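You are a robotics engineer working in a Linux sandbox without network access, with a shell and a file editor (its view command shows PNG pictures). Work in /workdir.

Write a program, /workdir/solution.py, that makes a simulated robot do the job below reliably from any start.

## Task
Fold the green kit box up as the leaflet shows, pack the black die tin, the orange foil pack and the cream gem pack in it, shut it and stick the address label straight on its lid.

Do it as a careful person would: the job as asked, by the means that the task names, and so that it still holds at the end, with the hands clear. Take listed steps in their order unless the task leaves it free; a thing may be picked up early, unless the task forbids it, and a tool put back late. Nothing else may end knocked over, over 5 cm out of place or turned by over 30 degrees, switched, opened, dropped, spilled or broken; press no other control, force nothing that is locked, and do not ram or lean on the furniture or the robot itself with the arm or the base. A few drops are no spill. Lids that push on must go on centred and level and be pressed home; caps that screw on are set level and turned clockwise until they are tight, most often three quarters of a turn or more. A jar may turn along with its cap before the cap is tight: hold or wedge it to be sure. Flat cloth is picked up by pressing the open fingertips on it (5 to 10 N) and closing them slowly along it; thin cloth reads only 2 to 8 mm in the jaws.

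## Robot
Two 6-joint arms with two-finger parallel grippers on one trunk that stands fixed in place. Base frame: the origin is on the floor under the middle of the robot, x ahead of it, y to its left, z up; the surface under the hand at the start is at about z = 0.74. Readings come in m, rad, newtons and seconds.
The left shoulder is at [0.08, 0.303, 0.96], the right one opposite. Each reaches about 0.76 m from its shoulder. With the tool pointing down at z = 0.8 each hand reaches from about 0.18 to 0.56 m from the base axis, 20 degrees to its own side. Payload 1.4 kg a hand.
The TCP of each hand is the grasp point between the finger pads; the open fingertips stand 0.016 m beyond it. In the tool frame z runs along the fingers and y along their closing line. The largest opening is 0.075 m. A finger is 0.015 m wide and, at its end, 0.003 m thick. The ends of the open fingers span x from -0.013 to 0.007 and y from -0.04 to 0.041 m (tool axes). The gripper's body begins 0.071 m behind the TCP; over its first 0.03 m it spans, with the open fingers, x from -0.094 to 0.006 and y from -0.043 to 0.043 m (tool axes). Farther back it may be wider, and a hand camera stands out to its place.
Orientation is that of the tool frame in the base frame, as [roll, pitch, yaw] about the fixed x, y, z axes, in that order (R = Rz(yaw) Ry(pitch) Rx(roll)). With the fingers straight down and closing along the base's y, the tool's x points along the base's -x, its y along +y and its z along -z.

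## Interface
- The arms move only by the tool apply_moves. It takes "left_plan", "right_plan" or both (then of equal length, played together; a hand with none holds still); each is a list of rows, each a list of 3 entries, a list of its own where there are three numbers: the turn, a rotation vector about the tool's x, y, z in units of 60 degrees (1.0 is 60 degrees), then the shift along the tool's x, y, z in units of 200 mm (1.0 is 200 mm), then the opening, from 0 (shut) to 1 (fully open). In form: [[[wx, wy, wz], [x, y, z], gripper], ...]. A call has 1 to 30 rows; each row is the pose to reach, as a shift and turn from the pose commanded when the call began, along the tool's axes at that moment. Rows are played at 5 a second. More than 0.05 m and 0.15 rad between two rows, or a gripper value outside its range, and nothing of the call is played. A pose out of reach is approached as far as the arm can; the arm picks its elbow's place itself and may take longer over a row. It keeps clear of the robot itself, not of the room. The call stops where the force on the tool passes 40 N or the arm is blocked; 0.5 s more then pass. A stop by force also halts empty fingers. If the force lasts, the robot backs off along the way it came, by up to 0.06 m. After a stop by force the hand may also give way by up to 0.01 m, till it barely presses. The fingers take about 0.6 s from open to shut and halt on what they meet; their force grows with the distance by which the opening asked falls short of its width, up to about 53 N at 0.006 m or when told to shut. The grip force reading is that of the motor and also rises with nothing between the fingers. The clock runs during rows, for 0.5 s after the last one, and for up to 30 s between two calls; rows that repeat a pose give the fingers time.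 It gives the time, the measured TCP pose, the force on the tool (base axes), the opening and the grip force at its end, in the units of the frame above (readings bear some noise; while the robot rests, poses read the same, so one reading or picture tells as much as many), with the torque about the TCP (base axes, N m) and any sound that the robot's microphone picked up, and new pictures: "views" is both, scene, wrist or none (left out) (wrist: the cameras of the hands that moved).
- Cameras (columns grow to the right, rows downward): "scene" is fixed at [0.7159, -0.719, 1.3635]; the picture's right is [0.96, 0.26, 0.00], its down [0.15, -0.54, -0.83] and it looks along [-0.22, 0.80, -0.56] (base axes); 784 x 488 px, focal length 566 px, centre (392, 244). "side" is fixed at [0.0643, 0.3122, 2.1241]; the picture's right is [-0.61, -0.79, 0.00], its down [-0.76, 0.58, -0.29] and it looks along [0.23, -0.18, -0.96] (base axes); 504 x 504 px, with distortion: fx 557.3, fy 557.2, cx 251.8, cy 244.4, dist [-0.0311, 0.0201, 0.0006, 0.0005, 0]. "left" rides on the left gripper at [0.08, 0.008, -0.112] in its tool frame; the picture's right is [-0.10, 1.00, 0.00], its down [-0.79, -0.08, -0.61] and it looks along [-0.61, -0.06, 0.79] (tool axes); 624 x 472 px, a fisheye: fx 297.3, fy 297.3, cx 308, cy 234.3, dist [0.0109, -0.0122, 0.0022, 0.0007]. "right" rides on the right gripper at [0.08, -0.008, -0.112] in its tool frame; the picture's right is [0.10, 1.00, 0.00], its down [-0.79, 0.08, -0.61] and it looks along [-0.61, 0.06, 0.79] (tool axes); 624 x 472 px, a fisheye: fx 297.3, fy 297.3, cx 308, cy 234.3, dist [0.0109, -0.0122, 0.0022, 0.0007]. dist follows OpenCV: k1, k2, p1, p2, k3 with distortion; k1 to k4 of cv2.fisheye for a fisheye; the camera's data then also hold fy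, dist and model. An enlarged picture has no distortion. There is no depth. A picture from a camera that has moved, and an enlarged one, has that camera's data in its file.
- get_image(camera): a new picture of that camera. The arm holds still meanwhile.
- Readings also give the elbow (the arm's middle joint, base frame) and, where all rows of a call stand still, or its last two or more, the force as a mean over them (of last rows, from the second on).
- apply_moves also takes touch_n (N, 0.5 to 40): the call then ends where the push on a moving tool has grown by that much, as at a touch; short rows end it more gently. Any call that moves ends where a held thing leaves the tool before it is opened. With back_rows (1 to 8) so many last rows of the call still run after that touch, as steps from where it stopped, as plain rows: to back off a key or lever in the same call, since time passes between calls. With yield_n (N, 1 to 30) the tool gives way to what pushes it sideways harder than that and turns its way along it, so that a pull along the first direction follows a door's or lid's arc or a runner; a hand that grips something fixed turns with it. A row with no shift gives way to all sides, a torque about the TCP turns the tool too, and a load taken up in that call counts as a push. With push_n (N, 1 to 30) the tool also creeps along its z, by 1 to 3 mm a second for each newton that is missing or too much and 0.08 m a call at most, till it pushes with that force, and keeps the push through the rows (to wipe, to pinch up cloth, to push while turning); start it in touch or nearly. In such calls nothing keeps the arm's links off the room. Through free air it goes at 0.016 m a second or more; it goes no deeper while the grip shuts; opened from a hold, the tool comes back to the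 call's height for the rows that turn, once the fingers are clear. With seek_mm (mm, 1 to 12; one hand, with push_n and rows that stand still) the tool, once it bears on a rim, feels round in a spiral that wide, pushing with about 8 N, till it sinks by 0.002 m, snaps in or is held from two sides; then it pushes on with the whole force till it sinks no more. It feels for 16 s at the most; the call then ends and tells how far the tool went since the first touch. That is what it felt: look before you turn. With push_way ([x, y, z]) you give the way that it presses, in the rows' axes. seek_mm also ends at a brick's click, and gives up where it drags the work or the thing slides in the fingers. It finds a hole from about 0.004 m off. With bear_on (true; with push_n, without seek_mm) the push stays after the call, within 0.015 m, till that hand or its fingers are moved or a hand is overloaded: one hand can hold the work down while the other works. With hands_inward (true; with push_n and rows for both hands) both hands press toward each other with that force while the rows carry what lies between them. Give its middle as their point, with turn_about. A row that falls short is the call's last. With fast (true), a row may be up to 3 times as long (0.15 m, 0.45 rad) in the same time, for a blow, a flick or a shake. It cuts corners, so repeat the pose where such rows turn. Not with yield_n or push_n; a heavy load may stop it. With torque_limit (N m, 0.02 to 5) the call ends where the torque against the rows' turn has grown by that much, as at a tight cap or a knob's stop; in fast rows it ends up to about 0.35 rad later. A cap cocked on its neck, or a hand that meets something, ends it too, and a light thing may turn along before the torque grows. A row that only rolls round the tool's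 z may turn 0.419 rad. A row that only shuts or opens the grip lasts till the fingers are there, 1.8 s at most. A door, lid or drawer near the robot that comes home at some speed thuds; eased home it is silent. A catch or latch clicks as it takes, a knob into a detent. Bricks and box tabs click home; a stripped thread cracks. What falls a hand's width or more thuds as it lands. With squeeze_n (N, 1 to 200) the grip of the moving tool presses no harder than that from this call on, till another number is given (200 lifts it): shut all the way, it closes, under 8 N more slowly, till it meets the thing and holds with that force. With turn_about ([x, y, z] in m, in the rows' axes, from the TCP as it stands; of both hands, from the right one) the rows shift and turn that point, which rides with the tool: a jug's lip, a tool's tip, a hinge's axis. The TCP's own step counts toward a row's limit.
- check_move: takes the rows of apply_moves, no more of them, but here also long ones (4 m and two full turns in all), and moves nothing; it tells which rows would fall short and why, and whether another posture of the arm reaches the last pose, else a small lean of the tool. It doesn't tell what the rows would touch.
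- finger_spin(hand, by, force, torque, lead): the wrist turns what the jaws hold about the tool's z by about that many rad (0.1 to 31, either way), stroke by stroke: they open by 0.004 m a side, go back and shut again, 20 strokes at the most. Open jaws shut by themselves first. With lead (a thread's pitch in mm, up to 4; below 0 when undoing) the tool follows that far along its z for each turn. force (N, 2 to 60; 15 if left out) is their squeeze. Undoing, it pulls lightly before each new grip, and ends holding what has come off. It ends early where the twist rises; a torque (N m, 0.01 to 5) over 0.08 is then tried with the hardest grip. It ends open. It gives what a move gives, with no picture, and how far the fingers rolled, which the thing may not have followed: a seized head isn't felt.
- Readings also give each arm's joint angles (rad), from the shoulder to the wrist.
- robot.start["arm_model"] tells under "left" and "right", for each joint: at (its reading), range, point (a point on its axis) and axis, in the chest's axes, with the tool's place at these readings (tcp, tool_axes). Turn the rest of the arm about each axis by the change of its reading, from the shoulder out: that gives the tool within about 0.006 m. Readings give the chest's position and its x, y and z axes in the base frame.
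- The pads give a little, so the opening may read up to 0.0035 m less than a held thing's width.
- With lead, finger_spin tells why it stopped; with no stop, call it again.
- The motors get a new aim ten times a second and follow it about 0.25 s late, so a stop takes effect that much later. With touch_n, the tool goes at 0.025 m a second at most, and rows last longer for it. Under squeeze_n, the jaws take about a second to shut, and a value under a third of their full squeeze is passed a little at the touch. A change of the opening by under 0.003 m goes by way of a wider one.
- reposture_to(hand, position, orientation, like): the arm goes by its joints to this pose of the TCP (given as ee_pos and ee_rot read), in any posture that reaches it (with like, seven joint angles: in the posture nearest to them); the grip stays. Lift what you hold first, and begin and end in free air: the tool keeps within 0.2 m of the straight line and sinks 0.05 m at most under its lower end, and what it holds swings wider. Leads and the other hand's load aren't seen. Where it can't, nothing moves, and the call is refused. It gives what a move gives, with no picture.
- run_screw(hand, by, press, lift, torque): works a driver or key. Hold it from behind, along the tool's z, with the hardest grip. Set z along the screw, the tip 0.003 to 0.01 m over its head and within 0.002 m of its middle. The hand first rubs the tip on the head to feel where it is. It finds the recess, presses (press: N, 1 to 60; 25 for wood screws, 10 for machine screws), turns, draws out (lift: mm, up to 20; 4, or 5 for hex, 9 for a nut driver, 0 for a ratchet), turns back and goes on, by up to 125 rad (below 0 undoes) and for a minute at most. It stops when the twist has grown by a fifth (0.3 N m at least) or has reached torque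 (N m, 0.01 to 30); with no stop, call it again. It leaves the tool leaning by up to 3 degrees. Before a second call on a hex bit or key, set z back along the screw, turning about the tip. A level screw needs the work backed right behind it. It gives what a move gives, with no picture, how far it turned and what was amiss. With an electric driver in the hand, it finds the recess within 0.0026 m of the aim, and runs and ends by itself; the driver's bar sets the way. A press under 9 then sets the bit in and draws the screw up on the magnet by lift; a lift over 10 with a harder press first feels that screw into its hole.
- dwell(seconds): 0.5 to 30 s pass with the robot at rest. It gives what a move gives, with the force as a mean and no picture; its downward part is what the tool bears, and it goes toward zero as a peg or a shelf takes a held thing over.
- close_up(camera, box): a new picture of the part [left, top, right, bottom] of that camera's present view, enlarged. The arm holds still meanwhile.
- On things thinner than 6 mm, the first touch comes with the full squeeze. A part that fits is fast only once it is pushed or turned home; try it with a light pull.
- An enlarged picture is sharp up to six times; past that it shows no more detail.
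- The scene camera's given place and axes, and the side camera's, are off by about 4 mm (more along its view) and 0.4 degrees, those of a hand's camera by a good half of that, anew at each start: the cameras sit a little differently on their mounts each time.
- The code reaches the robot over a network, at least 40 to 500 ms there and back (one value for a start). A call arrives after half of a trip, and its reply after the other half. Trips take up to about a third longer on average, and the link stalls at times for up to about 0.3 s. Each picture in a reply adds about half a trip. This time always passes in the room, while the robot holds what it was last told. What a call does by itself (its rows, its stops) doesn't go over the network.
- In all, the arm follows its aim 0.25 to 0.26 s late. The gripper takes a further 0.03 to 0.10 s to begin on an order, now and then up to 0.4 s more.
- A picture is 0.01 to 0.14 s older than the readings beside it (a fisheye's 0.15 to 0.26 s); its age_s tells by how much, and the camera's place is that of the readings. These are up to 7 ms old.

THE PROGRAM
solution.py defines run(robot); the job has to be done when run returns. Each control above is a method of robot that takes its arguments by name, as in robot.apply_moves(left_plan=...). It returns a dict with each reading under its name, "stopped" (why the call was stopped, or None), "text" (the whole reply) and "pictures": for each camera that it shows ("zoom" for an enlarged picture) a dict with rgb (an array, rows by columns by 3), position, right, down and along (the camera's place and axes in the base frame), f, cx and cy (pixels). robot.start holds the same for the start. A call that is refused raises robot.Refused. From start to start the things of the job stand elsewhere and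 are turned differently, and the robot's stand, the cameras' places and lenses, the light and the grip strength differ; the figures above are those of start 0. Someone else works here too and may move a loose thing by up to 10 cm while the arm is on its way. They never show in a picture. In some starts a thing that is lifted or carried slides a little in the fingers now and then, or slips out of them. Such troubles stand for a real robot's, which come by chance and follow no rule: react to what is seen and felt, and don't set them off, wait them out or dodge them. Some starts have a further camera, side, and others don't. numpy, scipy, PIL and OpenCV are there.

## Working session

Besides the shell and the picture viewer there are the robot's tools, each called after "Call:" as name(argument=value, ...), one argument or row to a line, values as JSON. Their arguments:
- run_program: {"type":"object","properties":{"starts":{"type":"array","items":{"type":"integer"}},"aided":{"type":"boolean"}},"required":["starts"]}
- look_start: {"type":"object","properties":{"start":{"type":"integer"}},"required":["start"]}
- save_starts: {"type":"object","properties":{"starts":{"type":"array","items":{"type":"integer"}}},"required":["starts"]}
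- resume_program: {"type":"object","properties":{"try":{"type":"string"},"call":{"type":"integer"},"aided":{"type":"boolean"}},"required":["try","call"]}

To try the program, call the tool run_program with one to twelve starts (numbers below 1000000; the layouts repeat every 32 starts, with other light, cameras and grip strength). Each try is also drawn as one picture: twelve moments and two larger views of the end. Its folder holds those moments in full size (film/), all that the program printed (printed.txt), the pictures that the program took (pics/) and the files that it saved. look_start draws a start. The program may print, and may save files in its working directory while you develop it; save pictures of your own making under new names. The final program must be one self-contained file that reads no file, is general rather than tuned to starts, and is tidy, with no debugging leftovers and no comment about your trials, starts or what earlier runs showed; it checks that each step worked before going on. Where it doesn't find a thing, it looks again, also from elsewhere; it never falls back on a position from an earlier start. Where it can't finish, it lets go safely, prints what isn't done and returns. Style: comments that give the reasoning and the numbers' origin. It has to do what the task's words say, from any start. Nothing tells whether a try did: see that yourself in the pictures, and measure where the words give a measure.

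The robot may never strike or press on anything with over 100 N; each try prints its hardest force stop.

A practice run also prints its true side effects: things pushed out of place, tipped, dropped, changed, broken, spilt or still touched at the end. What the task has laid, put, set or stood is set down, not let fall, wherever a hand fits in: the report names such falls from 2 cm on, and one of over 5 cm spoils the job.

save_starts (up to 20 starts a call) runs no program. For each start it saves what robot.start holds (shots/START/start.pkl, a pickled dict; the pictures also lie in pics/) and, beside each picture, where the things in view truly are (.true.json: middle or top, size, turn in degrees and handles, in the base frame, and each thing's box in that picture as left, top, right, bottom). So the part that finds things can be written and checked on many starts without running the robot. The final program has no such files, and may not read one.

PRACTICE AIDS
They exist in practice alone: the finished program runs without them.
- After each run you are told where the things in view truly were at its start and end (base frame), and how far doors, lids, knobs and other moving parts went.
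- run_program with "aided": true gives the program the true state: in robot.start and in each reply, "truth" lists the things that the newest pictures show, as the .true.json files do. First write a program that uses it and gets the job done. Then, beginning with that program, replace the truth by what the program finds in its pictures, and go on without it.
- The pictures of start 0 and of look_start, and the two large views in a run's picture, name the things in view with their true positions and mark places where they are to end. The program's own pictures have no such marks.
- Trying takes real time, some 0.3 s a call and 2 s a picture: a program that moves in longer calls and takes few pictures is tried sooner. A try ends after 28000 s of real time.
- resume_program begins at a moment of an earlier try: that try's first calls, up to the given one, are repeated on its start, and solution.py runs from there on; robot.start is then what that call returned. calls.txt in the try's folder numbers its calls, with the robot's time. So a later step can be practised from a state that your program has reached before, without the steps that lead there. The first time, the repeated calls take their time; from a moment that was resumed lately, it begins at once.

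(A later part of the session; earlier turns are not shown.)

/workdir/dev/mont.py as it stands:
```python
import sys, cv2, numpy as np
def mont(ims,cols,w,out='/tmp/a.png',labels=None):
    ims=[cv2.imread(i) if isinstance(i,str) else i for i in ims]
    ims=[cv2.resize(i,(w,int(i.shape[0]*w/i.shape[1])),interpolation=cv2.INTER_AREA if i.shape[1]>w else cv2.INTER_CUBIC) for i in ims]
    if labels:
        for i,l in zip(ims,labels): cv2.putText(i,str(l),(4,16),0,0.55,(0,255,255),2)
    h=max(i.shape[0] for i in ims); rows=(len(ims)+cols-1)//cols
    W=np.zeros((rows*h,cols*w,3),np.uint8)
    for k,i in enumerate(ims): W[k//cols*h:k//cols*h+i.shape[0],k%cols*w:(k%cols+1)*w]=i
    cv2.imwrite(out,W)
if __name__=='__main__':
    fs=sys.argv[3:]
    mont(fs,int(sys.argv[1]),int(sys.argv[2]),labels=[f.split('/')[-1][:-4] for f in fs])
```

```bash
cd /workdir; cat src/4_job.py; cat src/9_run.py
```

```text
# ---------------------------------------------------------------------------- the job

# A crease keeps about 0.6 of what it is bent beyond 10 degrees, so a panel that is to stand
# upright is folded over to 150 or so. It resists with about 1.8 N mm for each mm of its length.
CREASE = 1.8
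NEAR = -Y  # toward the robot, in the box's frame
WORK = flat_pose(400, 0, -90)  # about where the box is worked
CELL = 4  # of the map of the table
TRUNK = 110  # the front of the robot's trunk
FEEDER = np.array([120, 118, 75])
LEFT_END = [(-245, y, 0) for y in (-20, 0, 20)]  # where the hands pass the blank's ends
RIGHT_END = [(245, y, 0) for y in (-20, 20, 60)]
LYING = np.array([0, 0, 1, 1, 1, 0])  # the ways in which a thing on the table can move


def aim(frame, place, lean=(0, 0), camera=NEAR, width=0, point=TIP, force=(0, 0, 0)):
    """The goal that puts a point of the tool at a place in a frame.

    The fingers point down, but the wrist leans toward the frame's x and y by the two angles
    of lean. The hand's camera is on the given side, and the jaws close across that way.
    """
    camera, lean = unit(camera), np.r_[lean, 0]
    across = np.cross(Z, camera)
    turn = (frame[:3, :3] @ rotation(-camera * (lean @ across)) @ rotation(across * (lean @ camera))
            @ np.array([camera, -across, -Z]).T)
    return Goal(pose(turn, carry(frame, place) - turn @ point), width, frame[:3, :3] @ force, point)


def fingertip(camera, way, width, x=0):
    """The end of that finger which lies on the given side."""
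    return x, -np.sign(np.cross(Z, camera) @ way) * (width / 2 + 1), TIP[2]


def resistance(angle, span, lever):
    """The force that bends a crease of this length, at a lever; it is elastic up to 10 degrees."""
    return CREASE * span / lever * np.clip(angle / 10, 0, 1)


class Station:
    """The arms and the box, with the moves and looks that all steps use."""

    def __init__(self, robot):
        self.rig, self.box = Rig(robot), kit_box()
        self.left, self.right = self.rig.arms
        self.angles = self.box.angles
        self.label = address_label()
        self.dip = 0  # the degrees by which a prising hand lowers its outer finger

    def go(self, paths, **options):
        self.rig.go(paths, **options)

    def arm(self, side):
        return self.right if side > 0 else self.left

    def at(self, *arguments, **named):
        return aim(self.box.place, *arguments, **named)

    def panel(self, name, angles):
        """Where a panel lies in the box's frame at the given crease angles."""
        return self.box.folded(angles)[name]

    def miss(self, arm):
        """How far a hand's working point is from its goal, in the box's axes."""
        point = arm.goal.point
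        return (carry(arm.tool, point) - carry(arm.goal.tool, point)) @ self.box.place[:3, :3]

    @staticmethod
    def over(goal, height=110):
        """The goal lifted clear of the walls and the feeder, which stand 75 mm high."""
        return goal.but(force=(0, 0, 0)).shifted(Z * max(0, height - carry(goal.tool, TIP)[2]))

    def travel(self, arm, goal, height=110):
        return [self.over(arm.goal, height), self.over(goal, height), goal]

    def aside(self, arm, x=205, y=-35, z=130):
        """Out of the other hand's way, with the box in view."""
        return aim(pose(WORK[:3, :3], self.box.place[:3, 3]), (arm.side * x, y, z), (arm.side * 10, 0))

    def clears_wall(self, arm, goal):
        centres, radii = arm.balls(goal)
        return (centres[:, 1] + radii).max() < self.wall

    def overlook(self, arm, spot, height=135):
        """A look at a spot of the table, which is to lie between the camera and the fingers.

        For a far spot the hand leans, since an arm near full stretch is unsteady.
        """
        way = np.r_[spot[:2], 0] - arm.foot
        out, lean = unit(way), np.interp(norm(way), (320, 520), (0, 30))
        for far in np.arange(min(norm(way) + 60, 370 + 3 * lean), 200, -15):
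            goal = aim(np.eye(4), arm.foot + out * far + Z * height, -out[:2] * lean, -out)
            if self.clears_wall(arm, goal):
                return goal
            lean = min(30, lean + 5)
        return self.aside(arm)

    def park(self, *arms, **place):
        paths = {}
        for arm in arms:  # the hand turns only once it is out beside the lid
            high, end = self.over(arm.goal), self.aside(arm, **place)
            paths[arm] = [high, high.shifted(0.8 * (carry(end.tool, TIP) - carry(high.tool, TIP))), end]
        self.go(paths, rest=1)
        for arm in arms:
            self.rig.sync(arm)

    def pinch(self, arm, goal, gap=30, height=110, back=35):
        """Slide the open jaws over a panel and shut them on it."""
        wide = goal.but(width=gap)
        self.go({arm: self.travel(arm, wide.backed(back), height) + [wide]})
        self.go({arm: [goal.but(width=0)]}, squeeze_n=200)
        if not 1 < arm.width < 5:  # 3 mm card reads a little over 2
            raise Blocked(f'the {arm.name} jaws did not shut on card')

    def press(self, arm, goal, force, give=0, **options):
        """Press down at a goal. Each mm of error in height would add 3 N, so feel for it first."""
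        self.go({arm: [goal.shifted(Z * 3), goal.but(force=-Z * min(force, 12))]}, step=4, **options)
        felt = carry(arm.tool, goal.point)[2] - carry(goal.tool, goal.point)[2]
        goal = goal.shifted(Z * (np.clip(felt, -6, 6) - give))
        self.go({arm: [goal.but(force=-Z * (force + 12) / 2), goal.but(force=-Z * force)]}, **options)

    def release(self, arm, gap=22, back=45):
        wide = arm.goal.but(width=gap, force=(0, 0, 0))
        self.go({arm: [wide, wide, wide.backed(back)]}, squeeze_n=200)

    def views(self):
        return [self.rig.view(camera) for camera in ('left', 'right', 'scene')]

    def look(self, moved=None):
        """Fit the box to new pictures; moved gives creases that have turned, and about how far."""
        self.track(self.views(), moved or {})

    def rest(self, moved=None):
        self.park(*self.rig.arms)
        self.look(moved)

    def track(self, views, moved):
        self.angles.update(moved)
        # Panels that lie low keep their angles; standing ones get nudged and creep.
        low = {name: frame[2, 2] > cos(25) and abs(frame[2, 3]) < 60
               for name, frame in self.box.folded(self.angles).items()}
        doubts = {name: 10 if name in moved else 0.3 if low[name] else 3 for name in self.angles}
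        # First the place, from the panels that have not moved; then crease by crease outward.
        box, loose = self.box, LYING * (0, 0, 3, 8, 8, 0)
        unknown = [name for name in box.names if name in moved and 'top' not in name]
        steady, before = ~box.riding(unknown), box.place
        share, place = box.fit(views, loose, reaches=(14, 8, 5), only=steady)[0], box.place
        if share < 0.4:  # it has been pushed, or someone has moved it
            box.place = before
            box.search(views, 130, range(-40, 41, 4), 5)
            if box.fit(views, loose, reaches=(14, 8, 5), only=steady)[0] < share:
                box.place = place
        while unknown:
            name = unknown.pop(0)
            if name == 'lid':  # a shut lid shows hardly any edges
                choices = [{'lid': lid, 'flap': flap}
                           for lid in range(0, 97, 8) for flap in range(0, 106, 15)]
                box.outline(views, choices, carry(box.frames()[box.names.index('lid')], Y * 130.5), 190)
                doubts.update(lid=3, flap=5)
                unknown = [name for name in unknown if name != 'flap']
                continue
            choices = [{name: angle} for angle in range(-48 if 'ear' in name else -8, 126, 4)]
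            if 'inner' in name:  # a wall's top is too narrow to be found, so it bends along
                choices = [{name: angle, name.replace('inner wall', 'wall top'): max(0, angle - 20) * 9 / 7}
                           for angle in np.r_[0:20:4, 20:96:2]]
            expected = {crease: self.angles[crease] for crease in choices[0]}
            box.scan(views, [expected] + choices, box.riding([name]))
        return box.fit(views, loose, doubts, (8, 5, 3, 2))

    def back_off(self):
        """Let go of any card and draw both hands back the way they point."""
        for arm in self.rig.arms:
            if carry(arm.tool, TIP)[2] < 110:
                self.release(arm, max(arm.width, 22), 40)
        self.park(*self.rig.arms)


class Survey(Station):
    """Measuring the arms, mapping the table and bringing the blank to where it is worked."""

    # Looks at the blank, in WORK and mirrored for the left arm: the fingertips' place, the lean
    # and the camera's side. They span the postures that the folding uses.
    LOOKS = [((200, -60, 200), (10, 0), (0, -1)), ((130, -40, 130), (25, -10), (0, -1)),
             ((150, -20, 130), (50, 0), (0, -1)), ((200, 60, 140), (35, -35), (0, -1)),
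             ((120, 0, 150), (20, -25), (0, -1)), ((150, 40, 190), (25, -20), (1, -1)),
             ((130, 30, 150), (50, -25), (1, 0)), ((130, -40, 150), (35, -10), (1, 0)),
             ((140, 0, 170), (8, 0), (1, 0)), ((180, -80, 170), (0, 10), (0, -1)),
             ((240, -20, 190), (10, -10), (-1, -2))]

    def survey(self):
        for _ in range(3):
            views, scenes = [], []
            for k, ((x, y, z), (out, away), (side, ahead)) in enumerate(self.LOOKS):
                self.go({arm: [aim(WORK, (arm.side * x, y, z), (arm.side * out, away),
                                   (arm.side * side, ahead, 0))] for arm in self.rig.arms}, rest=3)
                for arm in self.rig.arms:
                    self.rig.sync(arm)
                views += [self.rig.view(arm.name) for arm in self.rig.arms]
                if k % 5 == 0:
                    scenes.append(self.rig.view('scene'))
            if self.calibrate(views, scenes):
                self.chart(views)
                # Turned by over 10 degrees, the blank brings a hand's camera too near the trunk for
                # the front wall and the ears. So it is turned only for the steps that need room.
                self.square, self.roomy = self.workplace([-90]), self.workplace([-106, -102, -90, -78, -74])
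                self.target = self.roomy
                return
        raise Unfinished('the blank was not seen well enough to measure the arms')

    def calibrate(self, views, scenes):
        """Find the blank, and the arms' errors that make all pictures of it agree."""
        box = self.box
        box.place = flat_pose(420, 0, 0)
        box.search(scenes + views[:6], 240, range(0, 360, 6), 6)
        for rough in (True, False):
            blank, sights = box.place, []
            for view in views:
                view.camera, view.doubt = view.placed(view.arm.errors), np.repeat([3, 15], 3)
                if rough:  # an unmeasured hand may be 6 degrees off, too far for a fit of edges
                    box.search([view], 72, range(-9, 10, 3), 4)
                    view.camera, box.place = blank @ inverse(box.place) @ view.camera, blank
                share, count, covariance = box.fit([view], np.zeros(6), reaches=(20, 12, 8, 5, 3, 2, 2))
                if share > 0.6 and count > 80:
                    # The joints' friction leaves about 0.1 degree and 0.4 mm unexplained.
                    spread = covariance[6:, 6:] + np.diag(np.repeat([0.1, 0.4], 3) ** 2)
                    sights.append((view, np.linalg.inv(np.linalg.cholesky(spread))))
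                box.place = blank
            if any(sum(view.arm is arm for view, _ in sights) < 7 for arm in self.rig.arms):
                return False
            misfit = self.adjust(sights, blank)
        for view in views:
            view.camera = view.placed(view.arm.errors)
        for view in scenes:
            view.doubt = np.repeat([0.5, 6], 3)
        self.rig.scene_error = max((box.fit([view], np.zeros(6))[1], k, inverse(view.given) @ view.camera)
                                   for k, view in enumerate(scenes))[2]
        for arm in self.rig.arms:
            arm.goal = Goal(arm.truth(arm.command), arm.goal.width)
        return misfit < 2.5  # more means that the blank did not lie still

    def adjust(self, sights, blank):
        """Least squares for both arms' errors and the blank's place; gives the misfit left."""
        sizes = np.r_[ERROR_SIZES, ERROR_SIZES, 10, 30, 30]

        def unpack(x):
            x = x * sizes
            errors = dict(zip(self.rig.arms, x[:-3].reshape(2, -1)))
            return errors, twist(np.r_[0, 0, x[-3:], 0], blank[:3, 3])

        def misses(x):
            errors, moved = unpack(x)
            result = []
            for view, scale in sights:
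                seen, told = moved @ view.camera, view.placed(errors[view.arm])
                result.append(scale @ np.r_[rotation_vector(seen[:3, :3] @ told[:3, :3].T),
                                            seen[:3, 3] - told[:3, 3]])
            return np.array(result)

        x, weights = np.zeros(len(sizes)), np.ones(len(sights))
        for stage in range(6):
            miss = misses(x)
            if stage < 3:
                slopes = np.stack([(misses(x + step) - miss) / 0.01 for step in np.eye(len(x)) * 0.01], -1)
            if stage > 1:
                weights = 1 / (1 + (miss ** 2).mean(1) / 4)
            weighted = slopes * weights[:, None, None]
            x -= np.linalg.solve(np.einsum('vij,vik->jk', weighted, slopes) + np.eye(len(x)),
                                 np.einsum('vij,vi->j', weighted, miss) + x)
        errors, moved = unpack(x)
        for arm in self.rig.arms:
            arm.errors = errors[arm]
        self.box.place = moved @ blank
        return np.percentile(np.sqrt((misses(x) ** 2).mean(1)), 80)

    def chart(self, views):
        """Map how far each spot of the table is from anything on it, and find the loose things."""
        ground = grid(np.arange(0, 860, CELL), np.arange(-680, 860, CELL))
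        seen = bare = light = wood = 0
        for view in views:
            colours, sees = view.colours(ground), view.sees(ground)
            plain = sees & is_wood(colours)
            seen, bare = seen + sees, bare + (plain | sees & is_card(colours))
            wood, light = wood + plain, light + plain * colours[..., 1]
        # A tall thing hides other spots from each side, so a spot is free if a third see it so.
        taken = cv2.medianBlur((bare < 0.35 * seen).astype(np.uint8), 5)
        taken[:230 // CELL] = 0  # beyond the table's near edge there is only the robot's trunk
        taken[:TRUNK // CELL] = 1
        inside, outside = (cv2.distanceTransform(part, cv2.DIST_L2, 3) for part in (taken, 1 - taken))
        self.room = (outside - inside) * CELL
        # The room's wall stands at the table's left end.
        strip = slice(340 // CELL, 560 // CELL)
        self.wall = ground[0, wood[strip].sum(0) > 0.3 * seen[strip].sum(0), 1].max()
        # The floor is wooden too, but darker: the table's near edge is a step in brightness
        # that runs across at least 200 mm of the middle.
        light = np.where(wood > 3, light / np.maximum(wood, 1), np.nan)[:, abs(ground[0, :, 1]) < 400]
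        darker, valid = light[:-8] < 0.85 * light[8:], np.isfinite(light[:-8] + light[8:])
        rows = np.flatnonzero((darker.sum(1) > 0.6 * valid.sum(1)) & (darker.sum(1) > 200 / CELL))
        rows = rows[rows < 420 / CELL]
        self.near_edge = rows.max() * CELL + 8 if len(rows) else 0
        self.label.place = flat_pose(450, -380, -90, FEEDER[2])
        self.label.search([view for view in views if view.arm is self.right], 200, range(-88, 90, 4), 4)
        self.feeder = self.label.place

    def clearance(self, points):
        cells = np.clip((points[..., :2] + (0, 680)) / CELL + 0.5, 0, np.array(self.room.shape) - 1)
        return self.room[cells[..., 0].astype(int), cells[..., 1].astype(int)]

    def crowding(self, places, yaw):
        """By how much the blank, at each of these places, lacks 10 mm of room all round."""
        rim = carry(flat_pose(0, 0, yaw), np.c_[self.box.rim[::2, 1:3], 0 * self.box.rim[::2, 0]])
        return np.maximum(0, 10 - self.clearance(places[:, None] + rim).min(1))

    def feeder_gap(self, points):
        """How far points are from the feeder, whose middle is 38 mm beyond the label's."""
        offsets = carry(inverse(self.feeder), points)[..., :2] - (0, 38)
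        return norm(np.maximum(0, abs(offsets) - FEEDER[:2] / 2))

    def workplace(self, yaws):
        """Where the blank is best folded: in reach, with room for the hands at both its ends."""
        places = grid(np.arange(365, 421, 5), np.arange(-120, 121, 5)).reshape(-1, 3)

        def cost(yaw):
            def spots(points):
                return places[:, None] + carry(flat_pose(0, 0, yaw), points)

            # A finger stands 15 mm beyond the left end, beside the low board. At the right end the
            # whole hand has to pass the feeder. Wherever a finger presses, there must be table.
            room = self.clearance(spots(LEFT_END)).min(1)
            gap = self.feeder_gap(spots(RIGHT_END)).min(1)
            nearest = spots([(0, -78, 0), (-250, -10, 0), (250, -10, 0)])[..., 0].min(1)
            lacks = np.maximum(0, [22 - room, 55 - gap, 105 - gap, self.near_edge - nearest,
                                   375 - places[:, 0]])
            return (self.crowding(places, yaw) + (2, 2, 0.2, 2, 1.5) @ lacks + 3 * abs(yaw + 90)
                    + ((places[:, 0] - 388) / 15) ** 2 + ((places[:, 1] + 10) / 40) ** 2)

        turn, place = divmod(np.argmin([cost(yaw) for yaw in yaws]), len(places))
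        return flat_pose(*places[place, :2], yaws[turn])

    def place_blank(self):
        """Turn the blank's lid away from the robot, at each stage where there is most room."""
        places = grid(np.arange(330, 531, 10), np.arange(-160, 161, 10)).reshape(-1, 3)
        close_goes = 0
        for attempt in range(24):
            here, yaw = self.box.place[:3, 3], yaw_of(self.box.place)
            turn, goal = wrap(yaw_of(self.target) - yaw), self.target[:3, 3]
            # It is to lie within 3 degrees and 6 mm. A short drag may not move it, so close goes
            # get longer each time; where it still does not move, up to three times that will do.
            off = max(abs(turn) / 3, abs(goal - here)[:2].max() / 6)
            if off < np.interp(close_goes, (2, 6), (1, 3)):
                return
            if abs(turn) > 25:
                cost = sum(self.crowding(places, yaw + ahead)
                           for ahead in np.linspace(0, np.clip(turn, -45, 45), 5))
                goal = places[(cost + 0.1 * norm(places - here) + 0.1 * norm(places - goal)).argmin()]
                if norm(goal - here) > 35 and attempt < 14:  # first make room for the turn
                    turn = 0
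            shift = self.next_shift(goal, yaw + np.clip(turn, -30, 30), attempt < 14)
            # The tips slip on the card about as much as the card does on the table.
            gain = 2 + (min(close_goes, 3) if off < 2 else 0)
            self.drag(np.clip(gain * turn, -60, 60), 0.9 * gain * shift)
            self.find_blank(yaw + np.clip(turn, -30, 30), here + shift)
            close_goes += off < 3
        raise Unfinished('the blank could not be turned to face the robot')

    def next_shift(self, goal, yaw, careful):
        """Up to 50 mm toward a goal; if careful, round what the blank would otherwise push along."""
        here = self.box.place[:3, 3]
        if norm(goal - here) < 20:
            return goal - here
        shifts = grid(np.arange(-50, 51, 5), np.arange(-50, 51, 5)).reshape(-1, 3)
        shifts = shifts[(norm(shifts) > 10) & (norm(shifts) <= 50)]
        crowding = sum(np.maximum(self.crowding(here + shifts * part, yaw), self.crowding(goal[None], yaw))
                       for part in (0.5, 1))
        return shifts[(norm(here + shifts - goal) + 1.5 * careful * crowding).argmin()]

    def drag(self, turn, shift):
        """Press two fingertips on the blank's flat side walls and slide them."""
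        middle = pose(WORK[:3, :3], carry(self.box.place, Y * 10))
        shift = WORK[:3, :3].T @ shift
        lean = np.interp(middle[0, 3], (330, 430), (10, -12))  # keeps the cameras off the trunk
        radius = 135 if self.angles['front wall'] > 30 else 115  # clear of any standing ears

        def spot(arm, part):
            return rotation(Z * turn * (part - 0.5)) @ X * arm.side * radius + shift * part

        def at(arm, part, z, down=0, pull=0):
            way = unit(spot(arm, part + 0.01) - spot(arm, part))
            return aim(middle, spot(arm, part) + Z * z, (arm.side * 20, lean), force=way * pull - Z * down)

        arms = self.rig.arms
        with suppress(Blocked):  # the next look tells how far the blank has come
            self.go({arm: self.travel(arm, at(arm, 0, 14), 60) for arm in arms})
            self.go({arm: [at(arm, 0, 3), at(arm, 0, 2, 8)] for arm in arms}, step=6)
            self.go({arm: [at(arm, part, 2, 8, 5) for part in np.linspace(0, 1, 7)] + [at(arm, 1, 3, 3)]
                     for arm in arms}, step=15)
        self.go({arm: [self.over(arm.goal, 25), aim(WORK, (arm.side * 150, -20, 150), (arm.side * 10, 0))]
                 for arm in arms}, rest=1)
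        for arm in arms:
            self.rig.sync(arm)

    def find_blank(self, yaw, place):
        views = [self.rig.view(arm.name) for arm in self.rig.arms]
        self.box.place = flat_pose(*place[:2], yaw)
        self.box.search(views, 160, range(-44, 45, 4), 5)
        self.track(views, {})



class Job(Labelling):
    """The whole job, in the leaflet's order."""

    def work(self):
        steps = [('find the blank', self.survey),
                 ('turn it to face the robot', self.place_blank),
                 ('lift the edges of its sides', self.prise_sides),
                 ('raise the front wall', self.raise_front_wall),
                 ('turn in the ears', self.turn_in_ears),
                 ('raise the back wall and lock the right side', self.lock_right),
                 ('lock the left side', self.lock_left),
                 ('pack the goods', self.pack_goods),
                 ('fold the flap and the wings', self.prepare_lid),
                 ('shut the lid', self.shut_lid),
                 ('stick the label on', self.stick_label)]
        for done, (name, step) in enumerate(steps):
            try:
                step()
                print(f'Done: {name}.')
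            # A ValueError comes from a fit or a map for which the pictures gave nothing.
            except (Unfinished, ValueError, self.rig.robot.Refused) as reason:
                print(f'Stopped: {reason}.')
                print('Not done:', '; '.join(what for what, _ in steps[done:]))
                self.give_up()
                return
        print('The box is folded, packed, shut and labelled.')

    def give_up(self):
        try:
            self.back_off()
        except (Unfinished, self.rig.robot.Refused) as reason:
            print(f'The hands could not be drawn clear: {reason}.')


def run(robot):
    Job(robot).work()
```

```bash
cd /workdir; cat src/6_pack.py; cat runs/102_start31/printed.txt; ls runs/102_start31/pics | tail -30; tail -30 runs/102_start31/calls.txt | cut -c1-200
```

```text
BOARD = 9  # the height of the board that the goods lie on
HALF_TURN = flat_pose(0, 0, 180)


class Good:
    """One of the goods: its model, and where and how it goes into the box.

    The jaws close across its width. The hand's bulk is on the side away from its camera, so
    the hand is pitched to clear the side wall; lean tilts it toward the robot, or away, so
    that the thick roots of the fingers pass the back and the front wall. It is lowered by
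    slide to the left of its spot, so that it pushes a neighbour aside and does not land on it.
    """

    def __init__(self, name, size, has_colour, squeeze, spot, pitches, lean, slide=0):
        self.name, self.size, self.squeeze = name, size, squeeze
        self.spot, self.pitches, self.lean, self.slide = spot, pitches, lean, slide
        # Rounded edges take about 1.5 mm off its outline.
        self.model, self.seen = slab(size[0] - 1.5, size[1] - 1.5, size[2], has_colour, is_ground), False

    def is_in(self, arm):
        return abs(arm.width + 1 - self.size[1]) < 4  # the pads give about a mm

    def corners(self, place):
        return carry(place, [(*corner, z) for corner in self.model.outlines[0] for z in (0, self.size[2])])


def kit_goods():
    """Side by side they leave room for the fingers, and for the wings and the flap at the walls."""
    return [Good('die tin', (95, 52, 16), is_tin, 50, (25, -16), (16, 34), -6),
            Good('foil pack', (110, 34, 18), is_foil, 30, (18, 38), (16, 34), 17),
            Good('gem pack', (44, 60, 16), is_gem, 30, (-50, -12), (8, 20), -5, 11)]


class Packing(Folding):
    """Laying the goods on the box's floor, with the left hand."""

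    def pack_goods(self):
        self.park(self.right, x=260)
        for good in kit_goods():
            self.pack(good)
        self.rest()

    def pack(self, good):
        for _ in range(6):
            try:
                self.find_good(good)
                corners = carry(inverse(self.box.place), good.corners(good.model.place))
                # The wings come down 84 mm from the middle, the flap 55 mm in front of it.
                if (abs(corners - (0, 3, 30)) < (82, 58, 38)).all():
                    return
                self.lay(good, self.pick(good))
            except (Blocked, Dropped) as reason:
                print(f'Trouble with the {good.name}: {reason}.')
                self.put_back(good)
        raise Unfinished(f'the {good.name} is not in the box')

    def put_back(self, good):
        """After a mishap, open the jaws; if they still hold the good, first take it back."""
        arm = self.left
        if good.is_in(arm) and arm.goal.width == 0:
            grasp = good.grasp.but(width=0)
            self.go({arm: self.way_to(grasp.shifted(Z * 15))})
            self.go({arm: [grasp]}, step=5)
        wide = arm.goal.but(width=min(JAWS, arm.width + 8))
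        self.go({arm: [wide, wide, self.over(wide)]}, squeeze_n=200)
        self.rig.sync(arm)

    def spot_good(self, good, view, near, radius):
        """Search round a spot; tells if the good's colour, size and edges are there."""
        model, before, fits = good.model, good.model.place, []
        for model.around in (is_lining, is_dull, is_ground):
            model.place = flat_pose(*near, 0, BOARD / 2)
            score, found = model.search([view], radius, range(0, 180, 6), 3), model.place
            for turn in (0, 90) if score > 0.45 else ():  # with its sides the gem pack looks square
                model.place = found @ flat_pose(0, 0, turn)
                share, count, _ = model.fit([view], np.array([1, 1, 8, 8, 8, 5]),
                                            reaches=(16, 12, 8, 5, 3, 2), cover=self.box)
                # A like-coloured part of another good comes to a sum of 1.2 at most.
                if share + score > 1.23 and count > 16 and -8 < model.place[2, 3] < 26:
                    fits.append((share + score, model.place, model.around))
        if not fits:
            model.place = before
            return False
        _, place, model.around = max(fits, key=lambda fit: fit[0])
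        # One picture tells the height to about 4 mm; what the good lies on tells it better.
        beside = view.colours(carry(place, good.corners(np.eye(4))[None, ::2] * 1.25))[0]
        height = (place[2, 3] if place[2, 3] > 16 else 0 if is_wood(beside).sum() > 2
                  else 3 if is_card(beside).sum() > 1 else BOARD)
        ray = place[:3, 3] - view.eye
        centre = view.eye + ray * (height - view.eye[2]) / ray[2]
        model.place = flat_pose(*centre[:2], yaw_of(place), height)
        model.fit([view], LYING * 3, reaches=(5, 3, 2), cover=self.box)
        good.seen = True
        return True

    def gate(self):
        """Left of the box, clear of its wing: the hand turns only outside of this pose."""
        return self.at((-240, -10, 110), (-16, 0), -X, None)

    def find_good(self, good):
        """Look where the good was last, then over the left of the table and into the box."""
        arm, box = self.left, self.box.place[:2, 3]
        # Searched 180 mm round each, these spots cover all that the left hand reaches beside the box.
        spots = [(400, 420), (260, 330), (260, 500), (500, 320), (460, 520), (370, 250), (560, 430),
                 (340, 560), box]
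        for x, y in [good.model.place[:2, 3]] + spots if good.seen else spots:
            # In the box glare and shade are strong, and change with the angle of view.
            in_box = y - box[1] < 200
            goals = ([self.at((good.spot[0] + along, -20, 125), (-12, -6), -X) for along in (0, 40, -40)]
                     if in_box else [self.overlook(arm, (x, y))])
            for goal in goals:
                self.go({arm: self.way_to(goal)}, rest=1)
                views = self.views() if in_box else [self.rig.view('left')]
                if in_box:
                    self.track(views, {})
                if self.spot_good(good, views[0], (x, y), 180):
                    return
        raise Unfinished(f'the {good.name} is nowhere to be seen')

    def way_to(self, goal):
        """The left hand's path to a goal, through the gate if just one end is over the box."""
        path = self.travel(self.left, goal)
        inside = [carry(inverse(self.box.place), end.tool[:3, 3])[0] > -150 for end in path[:2]]
        return path[:1] + [self.gate()] * int(inside[0] != inside[1]) + path[1:]

    def plan_grasp(self, good):
        """The grasp in reach that is most like the hand's pose in the box."""
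        least, most = good.pitches
        choices = []
        for place in (good.model.place, good.model.place @ HALF_TURN):
            for pitch in range(least - 8, most + 9, 4):
                for roll in range(-12, 13, 3):
                    grasp = aim(place, (-1, 0, 3 + abs(sin(roll)) * good.size[1] / 6), (-pitch, roll), -X,
                                min(JAWS, good.size[1] + 22), (6, 0, 16))
                    camera = carry(grasp.tool, (105, 0, -130))  # is to stay 80 mm from the trunk
                    cost = (abs(pitch - least) + 3 * abs(roll) + 3 * max(0, least - pitch, pitch - most)
                            + max(0, TRUNK + 80 - camera[0]))
                    choices.append((cost, grasp))
        for _, grasp in sorted(choices, key=lambda choice: choice[0]):
            bulk = (part[2 * len(FINGER_BALLS):] for part in self.left.balls(grasp))
            # The balls are about 15 mm larger than the parts that they cover.
            if (self.left.reaches(grasp, grasp.shifted(Z * 50)) and self.box.overlap(*bulk) < 15
                    and self.clears_wall(self.left, grasp)):
                return grasp
        raise Unfinished(f'the {good.name} is out of reach')

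    def pick(self, good):
        """Take the good up; gives its pose in the tool's frame."""
        arm = self.left
        for _ in range(4):  # it may be moved while the hand is on its way
            grasp, before = self.plan_grasp(good), good.model.place
            self.go({arm: self.way_to(grasp.shifted(Z * 50))}, rest=1)
            if not self.spot_good(good, self.rig.view('left'), before[:2, 3], 120):
                self.find_good(good)
            elif norm(good.model.place[:2, 3] - before[:2, 3]) < 15:
                break
        grasp = good.grasp = self.plan_grasp(good)
        self.go({arm: [grasp.shifted(Z * 25), grasp]}, step=12)
        self.go({arm: [grasp.but(width=0)]}, squeeze_n=good.squeeze)
        if not good.is_in(arm):
            raise Blocked(f'the jaws missed the {good.name}')
        # The pads square the good to themselves, and centre it between them.
        held = inverse(arm.tool) @ good.model.place
        held = held @ HALF_TURN if held[0, 0] > 0 else held
        pitch = atan(held[2, 0], -held[0, 0])
        return pose(rotation(Y * (180 + pitch)), held[:3, 3] * (1, 0, 1))

    def lay(self, good, held):
        arm, (x, y), wide = self.left, good.spot, good.size[1] + 5

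        def there(z, part=1, along=x - good.slide):
            # Where the hand cannot be pitched as it needs, the good comes down on one end first.
            pitch = atan(held[2, 0], -held[0, 0])
            tilt = rotation(X * good.lean * part) @ rotation(Y * (pitch - np.clip(pitch, *good.pitches)))
            spot = pose(tilt, (along, y * part - 10 * (1 - part), 0))
            spot[2, 3] = 3 + z - good.corners(spot)[:, 2].min()
            return Goal(self.box.place @ spot @ inverse(held), 0)

        self.go({arm: [self.over(arm.goal, 40)]}, rest=1, carrying=True)
        held = self.in_hand(good, held)
        self.go({arm: [self.over(arm.goal, 100), there(95, 0, -240), there(90, 0, x)]}, rest=1, carrying=True)
        held = self.in_hand(good, held)
        self.go({arm: [there(55, 0.5), there(20)]}, carrying=True)
        self.go({arm: [there(5), there(4, along=x), there(1, along=x)]}, step=5)
        if self.miss(arm)[2] > 7:
            raise Blocked(f'the {good.name} does not come down on the floor')
        good.model.place = self.box.place @ flat_pose(x, y, 0, 3)
        self.go({arm: [arm.goal.but(width=wide)]}, squeeze_n=200)
        self.go({arm: [there(z, part, x).but(width=wide) for z, part in ((25, 1), (60, 0.5), (100, 0))]})

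    def in_hand(self, good, held):
        """See whether the good has slid or swung between the pads, which is all that it can do."""
        arm, view = self.left, self.rig.view('left')
        if not good.is_in(arm):
            raise Dropped('it is no longer in the jaws')
        good.model.place = arm.tool @ held
        share, count, _ = good.model.fit([view], np.array([0.5, 5, 0.5, 12, 0.5, 2]),
                                         reaches=(24, 12, 8, 5, 3, 2))
        return inverse(arm.tool) @ good.model.place if share > 0.65 and count > 12 else held
Done: find the blank.
Done: turn it to face the robot.
Done: lift the edges of its sides.
Done: raise the front wall.
Done: turn in the ears.
Done: raise the back wall and lock the right side.
Done: lock the left side.
Stopped: the gem pack is nowhere to be seen.
Not done: pack the goods; fold the flap and the wings; shut the lid; stick the label on
426_left.json
426_left.png
429_left.json
429_left.png
432_left.json
432_left.png
435_left.json
435_left.png
438_left.json
438_left.png
442_left.json
442_left.png
445_left.json
445_left.png
446_right.json
446_right.png
447_scene.json
447_scene.png
450_left.json
450_left.png
451_right.json
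451_right.png
452_scene.json
452_scene.png
455_left.json
455_left.png
456_right.json
456_right.png
457_scene.json
457_scene.png
392 581.6 s dwell
393 581.7 s get_image
394 584.1 s apply_moves
395 585.2 s dwell
396 585.3 s get_image
397 588.0 s apply_moves
398 589.1 s dwell
399 589.2 s get_image
400 591.8 s apply_moves
401 592.9 s dwell
402 593.0 s get_image
403 595.8 s apply_moves
404 596.9 s dwell
405 597.0 s get_image
406 603.0 s apply_moves
407 604.1 s dwell
408 604.1 s get_image
409 604.3 s get_image
410 604.5 s get_image
411 606.2 s apply_moves
412 607.3 s dwell
413 607.4 s get_image
414 607.6 s get_image
415 607.8 s get_image
416 609.7 s apply_moves
417 610.8 s dwell
418 610.9 s get_image
419 611.1 s get_image
420 611.2 s get_image
421 615.8 s apply_moves
```

```bash
cd /workdir; P=runs/102_start31/pics; python dev/mont.py 3 1800 $P/408_left.png $P/413_left.png $P/418_left.png $P/445_left.png $P/450_left.png $P/455_left.png; ls $P | sed -n '/^3[6-9]/p;/^4[01]/p' | grep png | tr '\n' ' '; cat src/3_see.py | sed -n 1,110p
```

```text
362_left.png 367_left.png 370_left.png 378_left.png 379_right.png 380_scene.png 383_left.png 386_left.png 389_left.png 394_left.png 397_left.png 405_left.png 406_right.png 407_scene.png 410_left.png 411_right.png 412_scene.png 415_left.png 416_right.png 417_scene.png # ---------------------------------------------------------------------------- seeing

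WOOD = np.array([200, 170, 130])  # all pictures are balanced so that the table has this colour


def tints(colours):
    """Green over red and green over blue, as logarithms: light and shade cancel in them."""
    red, green, blue = np.moveaxis(np.log(colours + 6), -1, 0)
    return green - red, green - blue


def is_card(colours):
    # The card has both tints over 0.3, the teal board under 0.15, the table one below 0.
    return np.minimum(*tints(colours)) > 0.18


def is_wood(colours):
    over_red, over_blue = tints(colours)
    return (over_red > -0.3) & (over_red < -0.05) & (over_blue > 0.16) & (over_blue < 0.45)


def is_label(colours):
    over_red, over_blue = tints(colours)
    return (abs(over_red) < 0.13) & (abs(over_blue) < 0.14) & (colours[..., 2] > 110)


def is_ground(colours):
    """What the goods may lie on: card, the table or the teal board."""
    return is_card(colours) | (colours[..., 1] > 65) & (is_wood(colours) | (tints(colours)[0] > -0.03))


def is_dull(colours):
    """Card, board and deep shade: all but the table, whose tint the cream pack has in some lights."""
    return (tints(colours)[0] > -0.03) | (colours[..., 0] < 45)


def is_lining(colours):
    """The inside of the box, down to its darkest corner."""
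    return is_card(colours) | (tints(colours)[0] > 0.1)


def is_tin(colours):
    # Its black may glare as bright as the table, so it is told mostly by its size.
    return (tints(colours)[0] > -0.4) | (colours[..., 0] < 90)


def is_foil(colours):
    return (tints(colours)[0] < -0.12) & (colours[..., 0] > 45) & ~is_wood(colours)


def is_gem(colours):
    return (tints(colours)[0] > -0.35) & (colours[..., 1] > 95)


class View:
    """A picture, with its camera's true pose as far as that is known."""

    def __init__(self, picture, rig, arm, gains):
        self.lens, self.arm, self.gains = picture, arm, gains
        self.prepare()
        self.given = camera_pose(picture)
        if arm:
            self.posture = arm.posture(arm.reading)
            self.camera = self.placed(arm.errors)
        else:
            self.camera = self.given @ rig.scene_error
        self.doubt = np.repeat([0.15, 0.7], 3)  # what is left after the arms are measured
        self.balls = [np.concatenate(part) for part in zip(*(a.balls() for a in rig.arms))]

    def prepare(self):
        """Balance the colours on the table's wood, which fills much of any picture."""
        image = np.ascontiguousarray(self.lens['rgb'] * self.gains, np.float32)
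        sample = image[::4, ::4].reshape(-1, 3)
        wood = sample[is_wood(sample) & (sample[:, 1] > 50)]
        if len(wood) > len(sample) / 20:
            image = image * np.float32(WOOD / np.median(wood, 0))
        # Opening wipes out the thin bright lines of print and cut edges and leaves steps alone.
        self.image = cv2.morphologyEx(image, cv2.MORPH_OPEN, np.ones((3, 3), np.uint8))

    def cast(self):
        """The gains that undo the camera's colour cast: on the table, the reddest third is bare wood."""
        ground = grid(np.arange(340, 640, 6), np.arange(-560, 560, 6))
        column, row = self.pixels(ground[self.sees(ground)])
        colours = self.lens['rgb'][row.astype(int), column.astype(int)]
        gains = WOOD / np.median(colours[colours[:, 0] >= np.percentile(colours[:, 0], 67)], 0)
        return gains / gains[1]

    def placed(self, errors):
        return self.arm.bent(self.posture, errors) @ self.arm.mount @ twist(errors[MOUNT])

    @property
    def eye(self):
        return self.camera[:3, 3]

    def pixels(self, points):
        x, y, z = np.moveaxis(carry(inverse(self.camera), points), -1, 0)
        if self.lens.get('model') == 'fisheye':
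            radius = np.maximum(np.hypot(x, y), 1e-6)
            angle = np.arctan2(radius, z)
            scale = angle * np.polyval(np.r_[self.lens['dist'][::-1], 1], angle ** 2) / radius
        else:
            scale = 1 / np.maximum(z, 1e-3)
            if self.lens.get('dist') is not None:
                k1, k2, _, _, k3 = self.lens['dist']  # the skew terms come to under a pixel
                scale = scale * np.polyval([k3, k2, k1, 1], np.minimum((x * x + y * y) * scale ** 2, 2))
        return (x * scale * self.lens['f'] + self.lens['cx'],
                y * scale * self.lens.get('fy', self.lens['f']) + self.lens['cy'])

    def colours(self, points):
        """The colours at a two-dimensional array of points."""[ WARN:0@0.008] global loadsave.cpp:275 findDecoder imread_('runs/102_start31/pics/408_left.png'): can't open/read file: check file path/integrity
[ WARN:0@0.008] global loadsave.cpp:275 findDecoder imread_('runs/102_start31/pics/413_left.png'): can't open/read file: check file path/integrity
[ WARN:0@0.008] global loadsave.cpp:275 findDecoder imread_('runs/102_start31/pics/418_left.png'): can't open/read file: check file path/integrity
Traceback (most recent call last):
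  File "/workdir/dev/mont.py", line 13, in <module>
    mont(fs,int(sys.argv[1]),int(sys.argv[2]),labels=[f.split('/')[-1][:-4] for f in fs])
    ~~~~^^^^^^^^^^^^^^^^^^^^^^^^^^^^^^^^^^^^^^^^^^^^^^^^^^^^^^^^^^^^^^^^^^^^^^^^^^^^^^^^^
  File "/workdir/dev/mont.py", line 4, in mont
    ims=[cv2.resize(i,(w,int(i.shape[0]*w/i.shape[1])),interpolation=cv2.INTER_AREA if i.shape[1]>w else cv2.INTER_CUBIC) for i in ims]
                             ^^^^^^^
AttributeError: 'NoneType' object has no attribute 'shape'
```

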